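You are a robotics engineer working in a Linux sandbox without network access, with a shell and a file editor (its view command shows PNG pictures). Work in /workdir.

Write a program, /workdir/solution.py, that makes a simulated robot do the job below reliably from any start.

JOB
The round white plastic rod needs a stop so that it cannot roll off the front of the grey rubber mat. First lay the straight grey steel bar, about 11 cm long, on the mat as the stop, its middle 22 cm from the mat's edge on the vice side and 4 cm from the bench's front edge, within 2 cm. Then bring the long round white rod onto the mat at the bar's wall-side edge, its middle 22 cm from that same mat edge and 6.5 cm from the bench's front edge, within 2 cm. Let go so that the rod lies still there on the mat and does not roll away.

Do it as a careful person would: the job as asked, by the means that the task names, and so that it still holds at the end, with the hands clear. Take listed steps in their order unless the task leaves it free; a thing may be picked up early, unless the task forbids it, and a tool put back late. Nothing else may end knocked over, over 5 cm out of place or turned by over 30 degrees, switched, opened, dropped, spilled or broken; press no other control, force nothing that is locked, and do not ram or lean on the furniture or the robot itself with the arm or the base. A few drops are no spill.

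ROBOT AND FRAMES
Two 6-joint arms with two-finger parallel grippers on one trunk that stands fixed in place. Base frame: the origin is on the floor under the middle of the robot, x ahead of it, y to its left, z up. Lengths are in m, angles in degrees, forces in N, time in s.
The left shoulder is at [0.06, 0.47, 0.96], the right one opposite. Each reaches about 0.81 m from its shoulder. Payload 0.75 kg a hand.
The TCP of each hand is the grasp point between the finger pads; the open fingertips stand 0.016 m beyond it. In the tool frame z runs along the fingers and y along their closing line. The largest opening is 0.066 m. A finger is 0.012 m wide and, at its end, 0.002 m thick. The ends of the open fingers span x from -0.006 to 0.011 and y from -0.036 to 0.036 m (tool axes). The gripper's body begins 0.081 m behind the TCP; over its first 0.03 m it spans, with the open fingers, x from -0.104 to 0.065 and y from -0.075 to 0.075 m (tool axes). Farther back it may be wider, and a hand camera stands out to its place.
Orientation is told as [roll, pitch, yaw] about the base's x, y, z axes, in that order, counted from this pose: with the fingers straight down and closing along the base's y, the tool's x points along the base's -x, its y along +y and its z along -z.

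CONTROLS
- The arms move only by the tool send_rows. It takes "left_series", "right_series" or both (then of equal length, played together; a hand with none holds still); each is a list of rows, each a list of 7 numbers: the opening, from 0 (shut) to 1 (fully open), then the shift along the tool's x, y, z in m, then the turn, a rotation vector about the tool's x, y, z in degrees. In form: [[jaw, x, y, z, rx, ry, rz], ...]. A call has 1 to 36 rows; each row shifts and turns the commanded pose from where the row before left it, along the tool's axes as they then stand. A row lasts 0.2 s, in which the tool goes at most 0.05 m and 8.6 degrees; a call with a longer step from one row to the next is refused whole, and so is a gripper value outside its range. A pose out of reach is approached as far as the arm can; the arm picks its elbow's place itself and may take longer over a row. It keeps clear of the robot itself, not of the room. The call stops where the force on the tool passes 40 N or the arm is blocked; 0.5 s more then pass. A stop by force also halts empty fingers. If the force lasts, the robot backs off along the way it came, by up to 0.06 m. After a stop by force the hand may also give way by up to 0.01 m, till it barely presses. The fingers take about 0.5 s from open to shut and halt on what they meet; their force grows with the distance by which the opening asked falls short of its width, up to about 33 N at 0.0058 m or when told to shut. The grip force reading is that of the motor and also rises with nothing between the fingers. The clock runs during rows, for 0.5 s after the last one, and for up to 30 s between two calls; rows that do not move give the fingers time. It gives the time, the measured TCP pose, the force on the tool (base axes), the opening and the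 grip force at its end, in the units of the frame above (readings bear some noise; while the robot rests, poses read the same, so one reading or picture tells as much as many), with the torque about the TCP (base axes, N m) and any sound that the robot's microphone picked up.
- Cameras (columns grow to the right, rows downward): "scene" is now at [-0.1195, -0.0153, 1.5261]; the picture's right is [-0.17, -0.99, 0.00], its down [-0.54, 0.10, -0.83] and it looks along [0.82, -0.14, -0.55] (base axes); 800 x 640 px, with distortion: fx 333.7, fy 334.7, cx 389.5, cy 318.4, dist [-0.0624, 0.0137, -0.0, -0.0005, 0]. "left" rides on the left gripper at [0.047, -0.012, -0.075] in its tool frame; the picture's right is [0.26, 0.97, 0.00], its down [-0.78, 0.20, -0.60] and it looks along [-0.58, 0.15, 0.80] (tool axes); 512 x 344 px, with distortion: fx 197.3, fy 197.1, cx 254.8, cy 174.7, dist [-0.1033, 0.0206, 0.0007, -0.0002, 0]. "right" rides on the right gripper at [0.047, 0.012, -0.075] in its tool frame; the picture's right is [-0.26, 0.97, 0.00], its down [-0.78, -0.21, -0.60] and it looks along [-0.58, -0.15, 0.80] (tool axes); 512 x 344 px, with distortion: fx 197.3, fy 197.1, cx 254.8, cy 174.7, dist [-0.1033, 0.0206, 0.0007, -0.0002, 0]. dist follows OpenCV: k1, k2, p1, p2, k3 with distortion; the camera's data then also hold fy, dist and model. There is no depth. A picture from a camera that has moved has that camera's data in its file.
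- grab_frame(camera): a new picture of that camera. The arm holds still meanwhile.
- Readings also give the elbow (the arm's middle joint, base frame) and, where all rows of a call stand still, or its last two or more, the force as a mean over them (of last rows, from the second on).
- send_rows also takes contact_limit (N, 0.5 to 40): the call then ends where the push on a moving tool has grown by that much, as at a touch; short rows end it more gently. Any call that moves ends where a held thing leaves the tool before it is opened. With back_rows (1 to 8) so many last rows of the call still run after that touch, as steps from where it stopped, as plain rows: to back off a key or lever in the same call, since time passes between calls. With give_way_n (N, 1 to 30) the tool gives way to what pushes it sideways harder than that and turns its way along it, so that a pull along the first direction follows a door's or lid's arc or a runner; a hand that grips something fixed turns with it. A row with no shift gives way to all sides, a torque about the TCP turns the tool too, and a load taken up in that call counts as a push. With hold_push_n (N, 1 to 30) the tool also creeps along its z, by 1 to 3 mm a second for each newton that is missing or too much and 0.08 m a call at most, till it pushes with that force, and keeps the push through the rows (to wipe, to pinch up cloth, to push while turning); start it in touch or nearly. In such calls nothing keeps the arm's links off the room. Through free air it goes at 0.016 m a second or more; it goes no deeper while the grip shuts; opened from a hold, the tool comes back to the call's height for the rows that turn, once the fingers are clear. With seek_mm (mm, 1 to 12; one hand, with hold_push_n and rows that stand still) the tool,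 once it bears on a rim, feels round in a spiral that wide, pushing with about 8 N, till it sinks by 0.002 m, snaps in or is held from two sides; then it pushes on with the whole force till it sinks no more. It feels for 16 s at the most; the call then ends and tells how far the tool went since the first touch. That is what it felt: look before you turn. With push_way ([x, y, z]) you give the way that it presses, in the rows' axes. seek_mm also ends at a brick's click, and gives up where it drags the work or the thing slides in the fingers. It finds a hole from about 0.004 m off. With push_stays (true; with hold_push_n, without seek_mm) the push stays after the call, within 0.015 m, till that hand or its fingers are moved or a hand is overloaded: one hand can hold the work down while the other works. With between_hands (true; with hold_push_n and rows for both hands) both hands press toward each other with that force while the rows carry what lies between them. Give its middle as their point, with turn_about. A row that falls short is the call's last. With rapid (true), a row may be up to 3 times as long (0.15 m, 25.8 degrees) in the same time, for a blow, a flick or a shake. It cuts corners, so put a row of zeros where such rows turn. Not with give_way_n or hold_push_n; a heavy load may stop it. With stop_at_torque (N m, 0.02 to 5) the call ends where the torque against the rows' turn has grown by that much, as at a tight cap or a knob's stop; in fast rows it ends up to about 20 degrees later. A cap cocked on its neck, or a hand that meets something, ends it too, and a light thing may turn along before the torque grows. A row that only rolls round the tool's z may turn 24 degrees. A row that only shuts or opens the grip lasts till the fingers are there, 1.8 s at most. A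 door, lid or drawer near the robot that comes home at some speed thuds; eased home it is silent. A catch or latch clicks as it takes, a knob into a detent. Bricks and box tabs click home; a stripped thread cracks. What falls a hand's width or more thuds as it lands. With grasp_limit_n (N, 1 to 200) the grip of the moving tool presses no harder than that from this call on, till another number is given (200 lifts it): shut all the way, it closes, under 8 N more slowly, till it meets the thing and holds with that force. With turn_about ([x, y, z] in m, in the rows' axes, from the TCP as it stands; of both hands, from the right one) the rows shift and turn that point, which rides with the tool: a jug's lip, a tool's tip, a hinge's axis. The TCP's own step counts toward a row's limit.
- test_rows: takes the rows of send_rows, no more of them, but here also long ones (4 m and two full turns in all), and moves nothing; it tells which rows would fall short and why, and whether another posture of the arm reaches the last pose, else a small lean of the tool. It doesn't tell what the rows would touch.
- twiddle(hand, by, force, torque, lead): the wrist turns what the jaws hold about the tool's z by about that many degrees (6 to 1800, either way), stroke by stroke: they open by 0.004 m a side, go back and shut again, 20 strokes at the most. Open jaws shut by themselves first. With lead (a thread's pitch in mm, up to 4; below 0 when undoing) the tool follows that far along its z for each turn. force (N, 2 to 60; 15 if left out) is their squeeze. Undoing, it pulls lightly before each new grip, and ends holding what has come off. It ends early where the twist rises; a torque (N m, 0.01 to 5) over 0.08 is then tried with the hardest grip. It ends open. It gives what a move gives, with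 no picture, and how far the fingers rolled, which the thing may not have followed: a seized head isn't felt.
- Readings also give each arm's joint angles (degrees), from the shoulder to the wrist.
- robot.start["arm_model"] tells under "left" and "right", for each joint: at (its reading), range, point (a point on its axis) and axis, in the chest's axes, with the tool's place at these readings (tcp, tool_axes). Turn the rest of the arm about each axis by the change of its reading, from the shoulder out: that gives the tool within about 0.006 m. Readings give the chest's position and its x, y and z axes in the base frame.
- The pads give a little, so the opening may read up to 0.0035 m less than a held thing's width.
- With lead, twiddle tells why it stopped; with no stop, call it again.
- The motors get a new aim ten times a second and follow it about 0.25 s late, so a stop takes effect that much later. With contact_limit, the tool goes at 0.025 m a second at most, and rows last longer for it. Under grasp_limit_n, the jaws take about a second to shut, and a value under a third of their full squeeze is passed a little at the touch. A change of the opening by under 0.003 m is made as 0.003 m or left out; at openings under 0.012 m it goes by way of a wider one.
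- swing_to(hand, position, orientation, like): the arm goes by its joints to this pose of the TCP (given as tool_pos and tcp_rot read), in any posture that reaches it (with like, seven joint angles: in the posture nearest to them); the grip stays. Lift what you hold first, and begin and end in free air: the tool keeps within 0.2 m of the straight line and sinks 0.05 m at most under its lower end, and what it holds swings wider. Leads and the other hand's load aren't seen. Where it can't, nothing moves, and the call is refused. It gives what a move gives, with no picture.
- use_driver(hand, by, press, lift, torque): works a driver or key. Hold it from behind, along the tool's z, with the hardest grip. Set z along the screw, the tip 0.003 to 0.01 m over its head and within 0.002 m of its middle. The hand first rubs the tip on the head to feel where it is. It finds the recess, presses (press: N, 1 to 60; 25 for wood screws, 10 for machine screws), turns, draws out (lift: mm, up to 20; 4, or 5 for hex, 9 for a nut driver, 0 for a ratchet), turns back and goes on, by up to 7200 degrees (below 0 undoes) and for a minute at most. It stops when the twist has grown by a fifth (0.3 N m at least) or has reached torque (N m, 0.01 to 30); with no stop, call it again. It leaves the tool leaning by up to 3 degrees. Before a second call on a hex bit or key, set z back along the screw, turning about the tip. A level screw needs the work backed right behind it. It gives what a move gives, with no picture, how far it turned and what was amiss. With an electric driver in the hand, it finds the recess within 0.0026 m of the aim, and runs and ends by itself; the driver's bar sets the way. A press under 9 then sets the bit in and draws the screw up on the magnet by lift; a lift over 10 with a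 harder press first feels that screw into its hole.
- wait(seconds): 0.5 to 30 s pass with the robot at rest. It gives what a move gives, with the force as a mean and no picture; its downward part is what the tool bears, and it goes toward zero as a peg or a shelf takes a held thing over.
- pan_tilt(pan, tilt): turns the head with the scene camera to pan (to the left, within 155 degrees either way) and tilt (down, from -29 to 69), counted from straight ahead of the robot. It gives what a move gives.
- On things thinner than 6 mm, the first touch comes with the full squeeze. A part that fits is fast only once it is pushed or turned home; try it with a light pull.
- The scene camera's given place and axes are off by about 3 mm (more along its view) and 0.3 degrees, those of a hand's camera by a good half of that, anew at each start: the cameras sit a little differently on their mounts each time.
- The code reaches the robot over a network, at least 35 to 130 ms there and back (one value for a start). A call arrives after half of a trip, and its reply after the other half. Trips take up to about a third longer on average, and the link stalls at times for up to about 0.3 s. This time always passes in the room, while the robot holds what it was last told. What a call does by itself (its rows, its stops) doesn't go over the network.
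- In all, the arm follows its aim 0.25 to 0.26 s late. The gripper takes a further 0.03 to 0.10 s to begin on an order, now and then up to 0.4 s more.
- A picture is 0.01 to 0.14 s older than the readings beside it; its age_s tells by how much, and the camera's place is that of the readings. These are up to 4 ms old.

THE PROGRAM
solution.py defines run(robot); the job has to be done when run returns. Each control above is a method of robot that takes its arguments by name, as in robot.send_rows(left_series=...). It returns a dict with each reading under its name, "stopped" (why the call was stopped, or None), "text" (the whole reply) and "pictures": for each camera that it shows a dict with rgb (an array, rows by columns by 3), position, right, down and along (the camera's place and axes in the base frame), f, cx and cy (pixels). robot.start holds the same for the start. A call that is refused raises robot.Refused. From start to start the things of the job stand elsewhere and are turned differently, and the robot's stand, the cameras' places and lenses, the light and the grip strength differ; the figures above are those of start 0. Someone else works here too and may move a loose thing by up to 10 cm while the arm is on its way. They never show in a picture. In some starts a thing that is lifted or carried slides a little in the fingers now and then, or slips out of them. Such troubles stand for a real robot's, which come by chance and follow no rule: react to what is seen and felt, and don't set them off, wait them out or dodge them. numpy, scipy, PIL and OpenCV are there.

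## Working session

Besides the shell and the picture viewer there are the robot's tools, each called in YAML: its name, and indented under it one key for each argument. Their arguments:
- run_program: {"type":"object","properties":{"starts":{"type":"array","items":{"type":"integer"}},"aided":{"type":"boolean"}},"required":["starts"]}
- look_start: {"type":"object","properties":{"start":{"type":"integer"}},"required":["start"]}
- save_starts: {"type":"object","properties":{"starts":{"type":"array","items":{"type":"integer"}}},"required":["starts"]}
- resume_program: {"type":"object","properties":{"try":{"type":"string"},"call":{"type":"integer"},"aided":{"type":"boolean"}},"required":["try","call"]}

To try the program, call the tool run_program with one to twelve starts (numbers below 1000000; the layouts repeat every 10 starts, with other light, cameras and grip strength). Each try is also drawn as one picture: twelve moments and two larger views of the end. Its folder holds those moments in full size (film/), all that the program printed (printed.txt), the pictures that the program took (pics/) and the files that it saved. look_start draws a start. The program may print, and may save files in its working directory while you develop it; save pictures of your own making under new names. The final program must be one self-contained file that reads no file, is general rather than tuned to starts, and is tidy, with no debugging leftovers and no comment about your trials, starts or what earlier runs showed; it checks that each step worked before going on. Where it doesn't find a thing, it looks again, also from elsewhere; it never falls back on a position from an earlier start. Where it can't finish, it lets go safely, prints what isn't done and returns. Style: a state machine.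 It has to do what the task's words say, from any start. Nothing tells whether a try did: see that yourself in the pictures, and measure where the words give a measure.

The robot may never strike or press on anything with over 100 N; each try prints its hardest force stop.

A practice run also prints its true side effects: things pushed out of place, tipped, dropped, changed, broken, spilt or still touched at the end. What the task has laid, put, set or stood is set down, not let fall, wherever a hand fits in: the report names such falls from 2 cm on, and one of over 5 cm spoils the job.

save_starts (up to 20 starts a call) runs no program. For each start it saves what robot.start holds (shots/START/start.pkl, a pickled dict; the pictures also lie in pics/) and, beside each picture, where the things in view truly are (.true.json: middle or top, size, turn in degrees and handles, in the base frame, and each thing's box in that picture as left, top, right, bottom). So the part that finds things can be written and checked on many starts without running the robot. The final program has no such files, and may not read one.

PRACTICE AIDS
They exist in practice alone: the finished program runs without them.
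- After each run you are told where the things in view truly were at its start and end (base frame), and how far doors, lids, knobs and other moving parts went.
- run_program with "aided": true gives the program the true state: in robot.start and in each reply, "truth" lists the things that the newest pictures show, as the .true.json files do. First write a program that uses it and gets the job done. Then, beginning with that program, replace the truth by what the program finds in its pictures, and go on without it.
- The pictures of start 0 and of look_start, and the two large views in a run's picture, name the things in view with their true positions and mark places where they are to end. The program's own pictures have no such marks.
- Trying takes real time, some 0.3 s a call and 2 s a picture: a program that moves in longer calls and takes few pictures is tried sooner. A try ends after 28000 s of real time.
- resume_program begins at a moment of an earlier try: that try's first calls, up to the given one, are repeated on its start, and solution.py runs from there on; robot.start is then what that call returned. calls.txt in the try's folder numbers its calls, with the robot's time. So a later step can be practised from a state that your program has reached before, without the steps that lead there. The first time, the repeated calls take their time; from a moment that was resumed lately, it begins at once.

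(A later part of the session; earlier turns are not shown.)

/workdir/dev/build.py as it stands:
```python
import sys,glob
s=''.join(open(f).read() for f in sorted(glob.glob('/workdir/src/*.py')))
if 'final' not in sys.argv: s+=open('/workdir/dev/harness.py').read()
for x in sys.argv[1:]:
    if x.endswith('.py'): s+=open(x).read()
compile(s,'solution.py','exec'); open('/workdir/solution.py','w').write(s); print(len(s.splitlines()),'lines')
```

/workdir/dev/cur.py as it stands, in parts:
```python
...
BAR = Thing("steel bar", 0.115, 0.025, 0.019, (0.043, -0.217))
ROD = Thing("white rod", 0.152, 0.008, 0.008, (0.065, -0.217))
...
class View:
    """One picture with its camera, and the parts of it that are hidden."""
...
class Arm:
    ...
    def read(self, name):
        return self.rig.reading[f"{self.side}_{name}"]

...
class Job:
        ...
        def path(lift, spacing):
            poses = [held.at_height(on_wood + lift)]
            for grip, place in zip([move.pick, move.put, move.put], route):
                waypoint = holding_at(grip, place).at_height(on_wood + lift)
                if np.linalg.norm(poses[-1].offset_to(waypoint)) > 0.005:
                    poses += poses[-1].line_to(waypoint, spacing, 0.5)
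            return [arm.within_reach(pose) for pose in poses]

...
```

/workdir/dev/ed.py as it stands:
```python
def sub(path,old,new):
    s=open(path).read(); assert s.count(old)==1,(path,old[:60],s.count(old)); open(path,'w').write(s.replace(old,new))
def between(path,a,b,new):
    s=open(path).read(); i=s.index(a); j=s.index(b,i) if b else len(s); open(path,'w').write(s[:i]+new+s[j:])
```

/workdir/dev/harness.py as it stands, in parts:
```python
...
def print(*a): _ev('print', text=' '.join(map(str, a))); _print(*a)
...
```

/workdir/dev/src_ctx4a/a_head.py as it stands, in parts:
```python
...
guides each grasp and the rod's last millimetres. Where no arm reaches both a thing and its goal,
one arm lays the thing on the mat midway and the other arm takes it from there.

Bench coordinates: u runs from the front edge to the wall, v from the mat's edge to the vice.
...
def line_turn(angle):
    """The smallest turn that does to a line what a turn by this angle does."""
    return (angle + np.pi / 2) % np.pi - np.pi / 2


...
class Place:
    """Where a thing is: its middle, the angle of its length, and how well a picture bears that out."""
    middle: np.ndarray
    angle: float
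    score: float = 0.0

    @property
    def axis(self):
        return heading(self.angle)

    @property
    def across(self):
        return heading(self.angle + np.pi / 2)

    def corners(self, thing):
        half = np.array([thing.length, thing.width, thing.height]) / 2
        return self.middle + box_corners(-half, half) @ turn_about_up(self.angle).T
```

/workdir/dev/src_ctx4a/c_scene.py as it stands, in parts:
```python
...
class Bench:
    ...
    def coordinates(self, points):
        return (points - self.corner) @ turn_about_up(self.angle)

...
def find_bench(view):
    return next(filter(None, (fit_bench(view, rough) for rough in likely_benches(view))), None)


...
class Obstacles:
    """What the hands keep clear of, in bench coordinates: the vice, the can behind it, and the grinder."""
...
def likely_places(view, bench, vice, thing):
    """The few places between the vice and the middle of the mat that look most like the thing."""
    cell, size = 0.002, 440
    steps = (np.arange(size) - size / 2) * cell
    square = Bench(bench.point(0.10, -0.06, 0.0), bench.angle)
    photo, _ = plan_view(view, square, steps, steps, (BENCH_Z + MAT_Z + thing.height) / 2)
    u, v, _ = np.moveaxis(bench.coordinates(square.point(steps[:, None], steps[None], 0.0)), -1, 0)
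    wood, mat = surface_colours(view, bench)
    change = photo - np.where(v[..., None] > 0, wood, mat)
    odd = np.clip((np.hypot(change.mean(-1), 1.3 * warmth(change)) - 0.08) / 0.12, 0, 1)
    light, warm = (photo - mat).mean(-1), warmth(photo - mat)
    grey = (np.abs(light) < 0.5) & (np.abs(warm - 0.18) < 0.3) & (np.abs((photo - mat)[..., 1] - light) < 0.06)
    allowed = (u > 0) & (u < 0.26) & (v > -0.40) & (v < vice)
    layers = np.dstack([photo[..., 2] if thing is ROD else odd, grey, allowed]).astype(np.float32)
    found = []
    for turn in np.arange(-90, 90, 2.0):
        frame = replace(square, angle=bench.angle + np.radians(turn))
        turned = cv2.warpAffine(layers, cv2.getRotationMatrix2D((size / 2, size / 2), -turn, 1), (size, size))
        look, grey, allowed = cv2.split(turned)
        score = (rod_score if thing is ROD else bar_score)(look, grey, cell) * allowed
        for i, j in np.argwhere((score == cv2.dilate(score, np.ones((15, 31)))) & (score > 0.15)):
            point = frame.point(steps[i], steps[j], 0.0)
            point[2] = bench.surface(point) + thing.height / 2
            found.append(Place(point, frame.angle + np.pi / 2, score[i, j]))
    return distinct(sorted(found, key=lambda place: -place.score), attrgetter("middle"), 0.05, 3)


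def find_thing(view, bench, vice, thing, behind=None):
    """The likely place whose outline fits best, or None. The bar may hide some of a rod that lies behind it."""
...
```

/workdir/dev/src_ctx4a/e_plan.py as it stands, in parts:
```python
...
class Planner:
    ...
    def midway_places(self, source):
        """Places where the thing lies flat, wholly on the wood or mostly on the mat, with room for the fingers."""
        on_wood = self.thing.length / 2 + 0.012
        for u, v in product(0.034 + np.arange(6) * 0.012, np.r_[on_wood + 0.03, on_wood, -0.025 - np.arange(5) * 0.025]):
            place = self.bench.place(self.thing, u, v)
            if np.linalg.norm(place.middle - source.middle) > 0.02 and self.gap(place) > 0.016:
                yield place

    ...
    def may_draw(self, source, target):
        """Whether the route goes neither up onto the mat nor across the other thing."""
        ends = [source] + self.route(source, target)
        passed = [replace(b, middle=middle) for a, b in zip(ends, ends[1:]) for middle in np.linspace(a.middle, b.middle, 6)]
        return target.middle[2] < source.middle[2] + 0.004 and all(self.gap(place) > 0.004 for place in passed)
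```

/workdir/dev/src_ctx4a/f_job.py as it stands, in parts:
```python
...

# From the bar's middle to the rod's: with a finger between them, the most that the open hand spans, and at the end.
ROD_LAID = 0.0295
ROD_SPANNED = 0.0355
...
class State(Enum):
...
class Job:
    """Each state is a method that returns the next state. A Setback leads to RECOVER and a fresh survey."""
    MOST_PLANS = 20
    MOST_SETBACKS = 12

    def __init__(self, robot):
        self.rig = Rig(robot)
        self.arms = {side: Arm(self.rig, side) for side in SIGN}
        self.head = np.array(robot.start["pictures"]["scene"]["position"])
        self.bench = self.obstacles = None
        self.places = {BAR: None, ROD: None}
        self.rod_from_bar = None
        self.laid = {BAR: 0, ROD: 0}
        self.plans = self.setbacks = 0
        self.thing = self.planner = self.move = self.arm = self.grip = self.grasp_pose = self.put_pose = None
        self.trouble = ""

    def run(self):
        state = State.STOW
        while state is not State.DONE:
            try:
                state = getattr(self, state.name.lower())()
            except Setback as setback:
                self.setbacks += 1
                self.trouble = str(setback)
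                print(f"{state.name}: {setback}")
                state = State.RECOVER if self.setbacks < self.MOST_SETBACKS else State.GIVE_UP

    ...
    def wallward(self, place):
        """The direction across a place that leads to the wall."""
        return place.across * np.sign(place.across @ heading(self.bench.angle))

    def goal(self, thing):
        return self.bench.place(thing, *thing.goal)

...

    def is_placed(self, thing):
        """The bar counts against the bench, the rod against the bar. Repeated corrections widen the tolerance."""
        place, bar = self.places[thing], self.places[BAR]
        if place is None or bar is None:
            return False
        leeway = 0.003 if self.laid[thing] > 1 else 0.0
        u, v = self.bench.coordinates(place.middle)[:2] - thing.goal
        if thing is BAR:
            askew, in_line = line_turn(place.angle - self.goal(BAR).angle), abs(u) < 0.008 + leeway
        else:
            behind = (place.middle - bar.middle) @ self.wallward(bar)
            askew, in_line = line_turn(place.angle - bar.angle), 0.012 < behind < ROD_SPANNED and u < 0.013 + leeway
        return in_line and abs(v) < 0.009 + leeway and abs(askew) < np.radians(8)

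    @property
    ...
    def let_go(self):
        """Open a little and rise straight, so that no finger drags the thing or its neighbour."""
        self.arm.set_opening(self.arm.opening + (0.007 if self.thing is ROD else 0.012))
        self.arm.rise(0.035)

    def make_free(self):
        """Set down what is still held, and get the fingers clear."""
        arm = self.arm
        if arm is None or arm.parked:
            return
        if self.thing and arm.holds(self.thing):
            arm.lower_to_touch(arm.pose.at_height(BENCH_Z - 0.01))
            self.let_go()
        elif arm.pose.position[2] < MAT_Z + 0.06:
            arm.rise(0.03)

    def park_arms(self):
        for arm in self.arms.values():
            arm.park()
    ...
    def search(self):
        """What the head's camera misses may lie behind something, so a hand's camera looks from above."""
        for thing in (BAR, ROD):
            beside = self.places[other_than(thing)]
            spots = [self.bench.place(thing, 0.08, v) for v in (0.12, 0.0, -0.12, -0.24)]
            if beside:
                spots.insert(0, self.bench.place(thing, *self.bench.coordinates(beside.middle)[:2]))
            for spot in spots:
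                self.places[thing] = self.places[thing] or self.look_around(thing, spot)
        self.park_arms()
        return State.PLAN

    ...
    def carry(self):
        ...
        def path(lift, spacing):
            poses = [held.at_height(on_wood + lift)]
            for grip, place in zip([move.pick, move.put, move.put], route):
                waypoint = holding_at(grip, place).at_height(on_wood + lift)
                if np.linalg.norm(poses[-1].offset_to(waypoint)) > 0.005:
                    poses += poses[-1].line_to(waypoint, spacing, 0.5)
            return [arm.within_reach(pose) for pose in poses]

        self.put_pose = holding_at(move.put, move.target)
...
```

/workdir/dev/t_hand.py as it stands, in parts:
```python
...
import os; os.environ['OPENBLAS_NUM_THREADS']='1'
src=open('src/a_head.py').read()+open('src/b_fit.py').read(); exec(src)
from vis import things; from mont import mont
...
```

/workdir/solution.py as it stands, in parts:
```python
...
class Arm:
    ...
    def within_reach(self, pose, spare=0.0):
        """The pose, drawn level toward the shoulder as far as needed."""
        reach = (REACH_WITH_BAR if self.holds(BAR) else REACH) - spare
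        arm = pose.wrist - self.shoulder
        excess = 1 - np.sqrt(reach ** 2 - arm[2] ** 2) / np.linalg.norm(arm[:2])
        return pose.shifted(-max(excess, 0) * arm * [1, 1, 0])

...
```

```bash
cd /workdir && cat dev/t_scene.py; cat dev/ed.py; cat dev/t_plan.py; ls runs | tr '\n' ' '
```

```text
import sys,time,pickle; sys.path.insert(0,'dev')
import os; os.environ['OPENBLAS_NUM_THREADS']='1'
exec(''.join(open(f'src/{n}.py').read() for n in('a_head','b_fit','c_scene')))
from vis import things; from mont import mont; from kin import COR
np.set_printoptions(precision=1,suppress=True,linewidth=200)
runs={s:f'runs/003_start{s}' for s in(1,2,3,5,7)}; runs.update({s:f'runs/004_start{s}' for s in(0,4,6,8,9)})
for s in range(10):
    L=pickle.load(open(runs[s]+'/log.pkl','rb')); T=things(L[0][2]); T.update(things(L[6][2]))
    for i in (6,8):
        v=View(L[i][2]['pictures']['scene']); t0=time.time(); b=find_bench(v)
        if b is None: print(s,i,None); continue
        out='%d %d c %s a %.2f vice %.3f %.1fs'%(s,i,(b.corner[:2]-COR[s])*1e3,np.degrees(b.angle),b.vice,time.time()-t0)
        if i==8:
          for th,nm in((BAR,'tarnished steel bar'),(ROD,'long white rod')):
            t0=time.time(); out+='\n    '+th.name[-3:]
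            for p in likely_places(v,b,th):
                P=Outline(v,th,p,(.001,.01,.01)).fit(.012,.008,.08)
                out+=' | %.2f %.2f %s %.0f'%(p.score,P.score,(P.middle[:2]-T[nm]['centre'][:2])*1e3,np.degrees(line_turn(P.angle-np.pi/2)))
            out+=' %.1fs'%(time.time()-t0)
        print(out)
def sub(path,old,new):
    s=open(path).read(); assert s.count(old)==1,(path,old[:60],s.count(old)); open(path,'w').write(s.replace(old,new))
def between(path,a,b,new):
    s=open(path).read(); i=s.index(a); j=s.index(b,i) if b else len(s); open(path,'w').write(s[:i]+new+s[j:])
import sys,time,pickle; sys.path.insert(0,'dev')
import os; os.environ['OPENBLAS_NUM_THREADS']='1'
exec(''.join(open(f'src/{n}.py').read() for n in('a_head','b_fit','c_scene','d_arm','e_plan')))
from vis import things; from kin import COR
runs={s:f'runs/003_start{s}' for s in(1,2,3,5,7)}; runs.update({s:f'runs/004_start{s}' for s in(0,4,6,8,9)})
class R: pass
def setup(s):
    L=pickle.load(open(runs[s]+'/log.pkl','rb')); T=things(L[0][2]); T.update(things(L[6][2]))
    r=R(); r.start=L[0][2]; rig=Rig(r); arms={h:Arm(rig,h) for h in SIGN}
    b=Bench(np.array([COR[s][0],COR[s][1]-.0055,0]),0.)
    ob=Obstacles.__new__(Obstacles); ob.bench=b; ob.vice=.225; ob.boxes=ob.AT_VICE+(0,.225,0); ob.grinder=(np.array([.152,-.086]),-np.array([np.sin(.2),np.cos(.2)]))
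    P={BAR:Place(np.array(T['tarnished steel bar']['centre']),np.pi/2),ROD:Place(np.array(T['long white rod']['centre']),np.pi/2)}
    return arms,b,ob,P
if __name__=='__main__':
  for job in sys.argv[1:] or '0123456789':
    s,*uv=map(int,job.split(',')); arms,b,ob,P=setup(s)
    if uv: P[BAR]=b.place(BAR,uv[0]/1e3,uv[1]/1e3)
    for th,ot in((BAR,ROD),(ROD,BAR))[:1 if uv else 2]:
        out='%s %s'%(job,th.name[-3:]); t0=time.time(); pl=Planner(ob,arms,th,P); g=b.place(th,*th.goal)
        for k in range(4):
            m=pl.first_move(P[th],g)
            if m is None: out+=' NONE'; break
            a=arms[m.pick.side]; p1,p2=m.pick.pose(th,m.source),m.put.pose(th,m.target)
            out+=' | %s off %.2f c%.1f lean %.0f tilt %.0f %.0f to %s span %.3f %.3f clr %.3f %.3f'%(m.pick.side[0],m.pick.offset,m.cost,*np.degrees([m.pick.lean,m.pick.tilt,m.put.tilt]),b.coordinates(m.target.middle)[:2].round(3),*[np.linalg.norm(p.wrist+.03*UP-a.shoulder) for p in(p1,p2)],pl.clearance(a,p1),pl.clearance(a,p2))
            P[th]=m.target
            if np.linalg.norm(m.target.middle-g.middle)<1e-3: break
        print(out,'%.1fs'%(time.time()-t0))
  print(len(pl.hand))
002_start1 003_start0 003_start1 003_start2 003_start3 003_start4 003_start5 003_start6 003_start7 003_start8 003_start9 004_start0 004_start4 004_start6 004_start8 004_start9 005_start5 006_start2 006_start3 007_start0 007_start1 007_start4 008_start0 009_start0 009_start4 009_start8 010_start0 010_start6 010_start8 010_start9 011_start9 012_start9 013_start21 013_start22 013_start23 013_start24 013_start25 013_start26 013_start27 013_start28 013_start29 
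```

```bash
cd /workdir && python - <<'E'
import sys; sys.path.insert(0,'dev')
from ed import *
sub('src/c_scene.py',"allowed = (u > 0) & (u < 0.26)","allowed = (u > 0.01) & (u < 0.26)")
E
cat > dev/t_surv.py <<'E'
import sys,time,pickle,glob; sys.path.insert(0,'dev')
import os; os.environ['OPENBLAS_NUM_THREADS']='1'
exec(''.join(open(f'src/{n}.py').read() for n in('a_head','b_fit','c_scene')))
for f in sorted(sum([glob.glob(a) for a in sys.argv[1:]],[])):
    L=pickle.load(open(f+'/log.pkl','rb'))
    for i,(n,k,o) in enumerate(L):
        if n=='grab_frame' and k['camera']=='scene' and L[i-1][0]=='pan_tilt':
            v=View(o['pictures']['scene']); b=find_bench(v)
            if b is None: print(f[-7:],i,'no bench'); continue
            ob=Obstacles(v,b); out=''
            bar=find_thing(v,b,ob.vice,BAR); rod=find_thing(v,b,ob.vice,ROD,behind=bar)
            print(f[-7:],i,*['None' if p is None else '%s %.2f'%((b.coordinates(p.middle)[:2]*1e3).round(),p.score) for p in(bar,rod)],flush=True)
E
(python dev/t_surv.py 'runs/013_start2[1-4]' > /tmp/s1.txt &  python dev/t_surv.py 'runs/013_start2[5-9]' > /tmp/s2.txt; wait); cat /tmp/s1.txt /tmp/s2.txt
```

```text
start21 7 [123.  79.] 1.34 [ 25. 108.] 1.55
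start21 9 [124.  79.] 1.36 [ 26. 108.] 1.45
start21 11 [124.  79.] 1.33 [ 26. 108.] 1.44
start21 13 [123.  79.] 1.35 [ 26. 109.] 1.48
start21 65 [  46. -222.] 1.26 [ 26. 108.] 1.43
start21 67 [  46. -223.] 1.24 [ 26. 108.] 1.46
start21 69 [  45. -221.] 1.30 [ 25. 108.] 1.45
start21 150 [  44. -221.] 1.18 None
start22 7 [109.  85.] 1.50 [ 39. 141.] 1.66
start22 9 [109.  85.] 1.46 [ 39. 141.] 1.67
start22 53 [  42. -218.] 1.25 [ 38. 141.] 1.65
start22 126 [  42. -217.] 1.15 None
start23 7 [102.  81.] 1.36 [21. 94.] 1.56
start23 9 [102.  81.] 1.42 [21. 94.] 1.69
start23 21 [162. 130.] 1.20 [21. 94.] 1.64
start23 67 [  43. -218.] 1.45 [21. 94.] 1.65
start23 140 [  47. -217.] 1.32 [  71. -220.] 1.44
start24 8 [125. 122.] 1.41 [ 36. 120.] 1.69
start24 10 [126. 122.] 1.40 [ 36. 119.] 1.69
start24 53 [  34. -127.] 1.28 [ 36. 119.] 1.69
start24 95 [  45. -216.] 1.20 [ 36. 119.] 1.68
start24 138 [  44. -216.] 1.23 [ 36. -51.] 1.74
start24 210 [  45. -216.] 1.26 None
start25 7 [131. 120.] 1.54 [ 22. 145.] 1.73
start25 9 [131. 121.] 1.54 [ 22. 144.] 1.73
start25 52 [  42. -217.] 1.27 [ 22. 144.] 1.72
start25 124 [  41. -215.] 1.15 None
start26 7 [112.  80.] 1.32 [ 48. 101.] 1.71
start26 9 [112.  80.] 1.31 [ 49. 101.] 1.72
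start26 21 [124. 139.] 1.31 [ 49. 101.] 1.68
start26 60 [ 37. -69.] 1.16 [ 49. 101.] 1.65
start26 105 [  46. -221.] 1.18 [ 49. 102.] 1.63
start26 147 [  45. -220.] 1.20 [ 36. -26.] 1.82
start26 218 [  45. -220.] 1.20 None
start27 7 [100. 153.] 1.18 [ 32. 139.] 1.78
start27 9 [100. 153.] 1.19 [ 33. 139.] 1.76
start27 21 [132.  87.] 1.44 [ 33. 139.] 1.74
start27 66 [  41. -217.] 1.41 [ 33. 139.] 1.74
start27 140 [  43. -216.] 1.27 None
start28 7 [ 50. 136.] 1.17 [22. 96.] 1.77
start28 9 [ 50. 136.] 1.19 [22. 96.] 1.74
start28 21 [85. 78.] 1.36 [22. 95.] 1.74
start28 53 [ 63. -28.] 1.21 [22. 94.] 1.73
start28 99 [  45. -217.] 1.21 [22. 96.] 1.66
start28 138 [  45. -218.] 1.23 [ 31. -30.] 1.81
start28 208 [  44. -217.] 1.21 None
start29 7 [128. 134.] 1.33 [ 50. 123.] 1.61
start29 9 [128. 133.] 1.34 [ 50. 122.] 1.64
start29 21 [ 72. 105.] 1.38 [ 49. 122.] 1.65
start29 66 [  45. -218.] 1.36 [ 50. 122.] 1.62
start29 144 [  44. -218.] 1.32 None
```

```bash
cd /workdir && python - <<'E'
import sys; sys.path.insert(0,'dev')
from ed import *
sub('src/a_head.py','''one arm lays the thing on the mat midway and the other arm takes it from there.
''','''the thing is laid down midway and taken anew from there, if need be by the other arm.
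''')
f='src/f_job.py'
sub(f,'''        self.laid = {BAR: 0, ROD: 0}
''','''        self.rod_was_laid = False
''')
between(f,'    def is_placed(self, thing):','    @property\n    def is_last_leg','''    def is_placed(self, thing):
        """The bar's tolerance is closer as long as it can be put right without disturbing the rod."""
        place, bar = self.places[thing], self.places[BAR]
        if place is None or bar is None:
            return False
        off = np.linalg.norm(self.bench.coordinates(place.middle)[:2] - thing.goal)
        if thing is BAR:
            parallel_to, in_place = self.goal(BAR), off < (0.014 if self.rod_was_laid else 0.010)
        else:
            behind = (place.middle - bar.middle) @ self.wallward(bar)
            parallel_to, in_place = bar, off < 0.015 and 0.012 < behind < ROD_SPANNED
        return in_place and abs(line_turn(place.angle - parallel_to.angle)) < np.radians(8)

''')
sub(f,'''        self.let_go()
        self.laid[self.thing] += self.is_last_leg
        return State.SNUG if self.thing is ROD and self.is_last_leg else State.STOW
''','''        self.let_go()
        if self.thing is BAR or not self.is_last_leg:
            return State.STOW
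        self.rod_was_laid = True
        return State.SNUG
''')
sub(f,'''            return [arm.within_reach(pose) for pose in poses]
''','''            return poses[:1] + [arm.within_reach(pose, 0.006) for pose in poses[1:]]
''')
sub(f,'''            spots = [self.bench.place(thing, 0.08, v) for v in (0.12, 0.0, -0.12, -0.24)]
''','''            spots = [self.bench.place(thing, *spot) for spot in SEARCH_SPOTS]
''')
sub(f,'''# From the bar's middle to the rod's''','''# The (u, v) over which a hand looks for a missing thing.
SEARCH_SPOTS = ((0.08, 0.12), (0.16, 0.12), (0.08, 0.0), (0.08, -0.12), (0.08, -0.24))

# From the bar's middle to the rod's''')
sub(f,'''    MOST_SETBACKS = 12
''','''    MOST_SETBACKS = 12
    TROUBLES = (Setback, ValueError, cv2.error)
''')
sub(f,'''            except Setback as setback:
                self.setbacks += 1''','''            except self.TROUBLES as setback:
                self.setbacks += 1''')
sub(f,'''        except Setback as setback:
            print(f"The hands''','''        except self.TROUBLES as setback:
            print(f"The hands''')
e='src/e_plan.py'
sub(e,'''        for u, v in product(0.034 + np.arange(6) * 0.012, np.r_[on_wood + 0.03, on_wood, -0.025 - np.arange(5) * 0.025]):
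''','''        vs = np.r_[on_wood + 0.03, on_wood, -0.025 - np.arange(5) * 0.025]
        for u, v in product(0.034 + np.arange(6) * 0.012, vs):
''')
sub(e,'''        passed = [replace(b, middle=middle) for a, b in zip(ends, ends[1:]) for middle in np.linspace(a.middle, b.middle, 6)]
''','''        passed = [replace(b, middle=middle)
                  for a, b in zip(ends, ends[1:]) for middle in np.linspace(a.middle, b.middle, 6)]
''')
s=open('src/b_fit.py').read().rstrip('\n')+'\n'; open('src/b_fit.py','w').write(s)
E
python dev/build.py final; awk 'length>120{print FILENAME": "FNR": "length}' solution.py; python -m pyflakes solution.py 2>&1 | head; python -m pycodestyle --max-line-length=120 solution.py 2>&1 | head; grep -n -B3 -A1 '^# ------' solution.py | cat -A | cut -c1-80 | head -60
```

```text
1318 lines
python3.13: No module named pyflakes
python3.13: No module named pycodestyle
92-        return self.middle + box_corners(-half, half) @ turn_about_up(self.an
93-$
94-$
95:# ---------------------------------------------------------------- pictures$
96-$
--$
250-        return Place(self.frames(guess[None])[0][0], self.expected.angle + g
251-$
252-$
253:# ---------------------------------------------------------------- the bench
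254-$
--$
490-    return best if best and best.score > (1.3 if thing is ROD else 0.95) els
491-$
492-$
493:# ---------------------------------------------------------------- the arms$
494-$
--$
750-    return [(part + (0, opening / 2, 0)) * (1, side, 1) for side in (1, -1)]
751-$
752-$
753:# ---------------------------------------------------------------- planning$
754-$
--$
915-        return target.middle[2] < source.middle[2] + 0.004 and all(self.gap(
916-$
917-$
918:# ---------------------------------------------------------------- the job$
919-$
```

```bash
cd /workdir && python - <<'E'
import ast,re,collections
src=open('solution.py').read(); t=ast.parse(src)
names=collections.Counter(re.findall(r'[A-Za-z_]\w*',src))
print([n for n in {x.id for x in ast.walk(t) if isinstance(x,ast.Name) and isinstance(x.ctx,ast.Store)}|{x.name for x in ast.walk(t) if isinstance(x,(ast.FunctionDef,ast.ClassDef))}|{x.attr for x in ast.walk(t) if isinstance(x,ast.Attribute) and isinstance(x.ctx,ast.Store)}|{a.arg for a in ast.walk(t) if isinstance(a,ast.arg)}|{a.name for a in ast.walk(t) if isinstance(a,ast.alias)} if names[n]<2])
for fn in ast.walk(t):
    if isinstance(fn,ast.FunctionDef):
        st={x.id for x in ast.walk(fn) if isinstance(x,ast.Name) and isinstance(x.ctx,ast.Store)}|{a.arg for a in fn.args.args}
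        ld={x.id for x in ast.walk(fn) if isinstance(x,ast.Name) and isinstance(x.ctx,ast.Load)}
        if st-ld-{'_','self'}: print(fn.name,st-ld-{'_'})
E
python dev/build.py
```

```text
['recover', 'search', 'watch', 'line_up', 'release', 'approach', 'give_up', 'plan', 'set_down', 'stow', 'numpy', 'snug']
1374 lines
```

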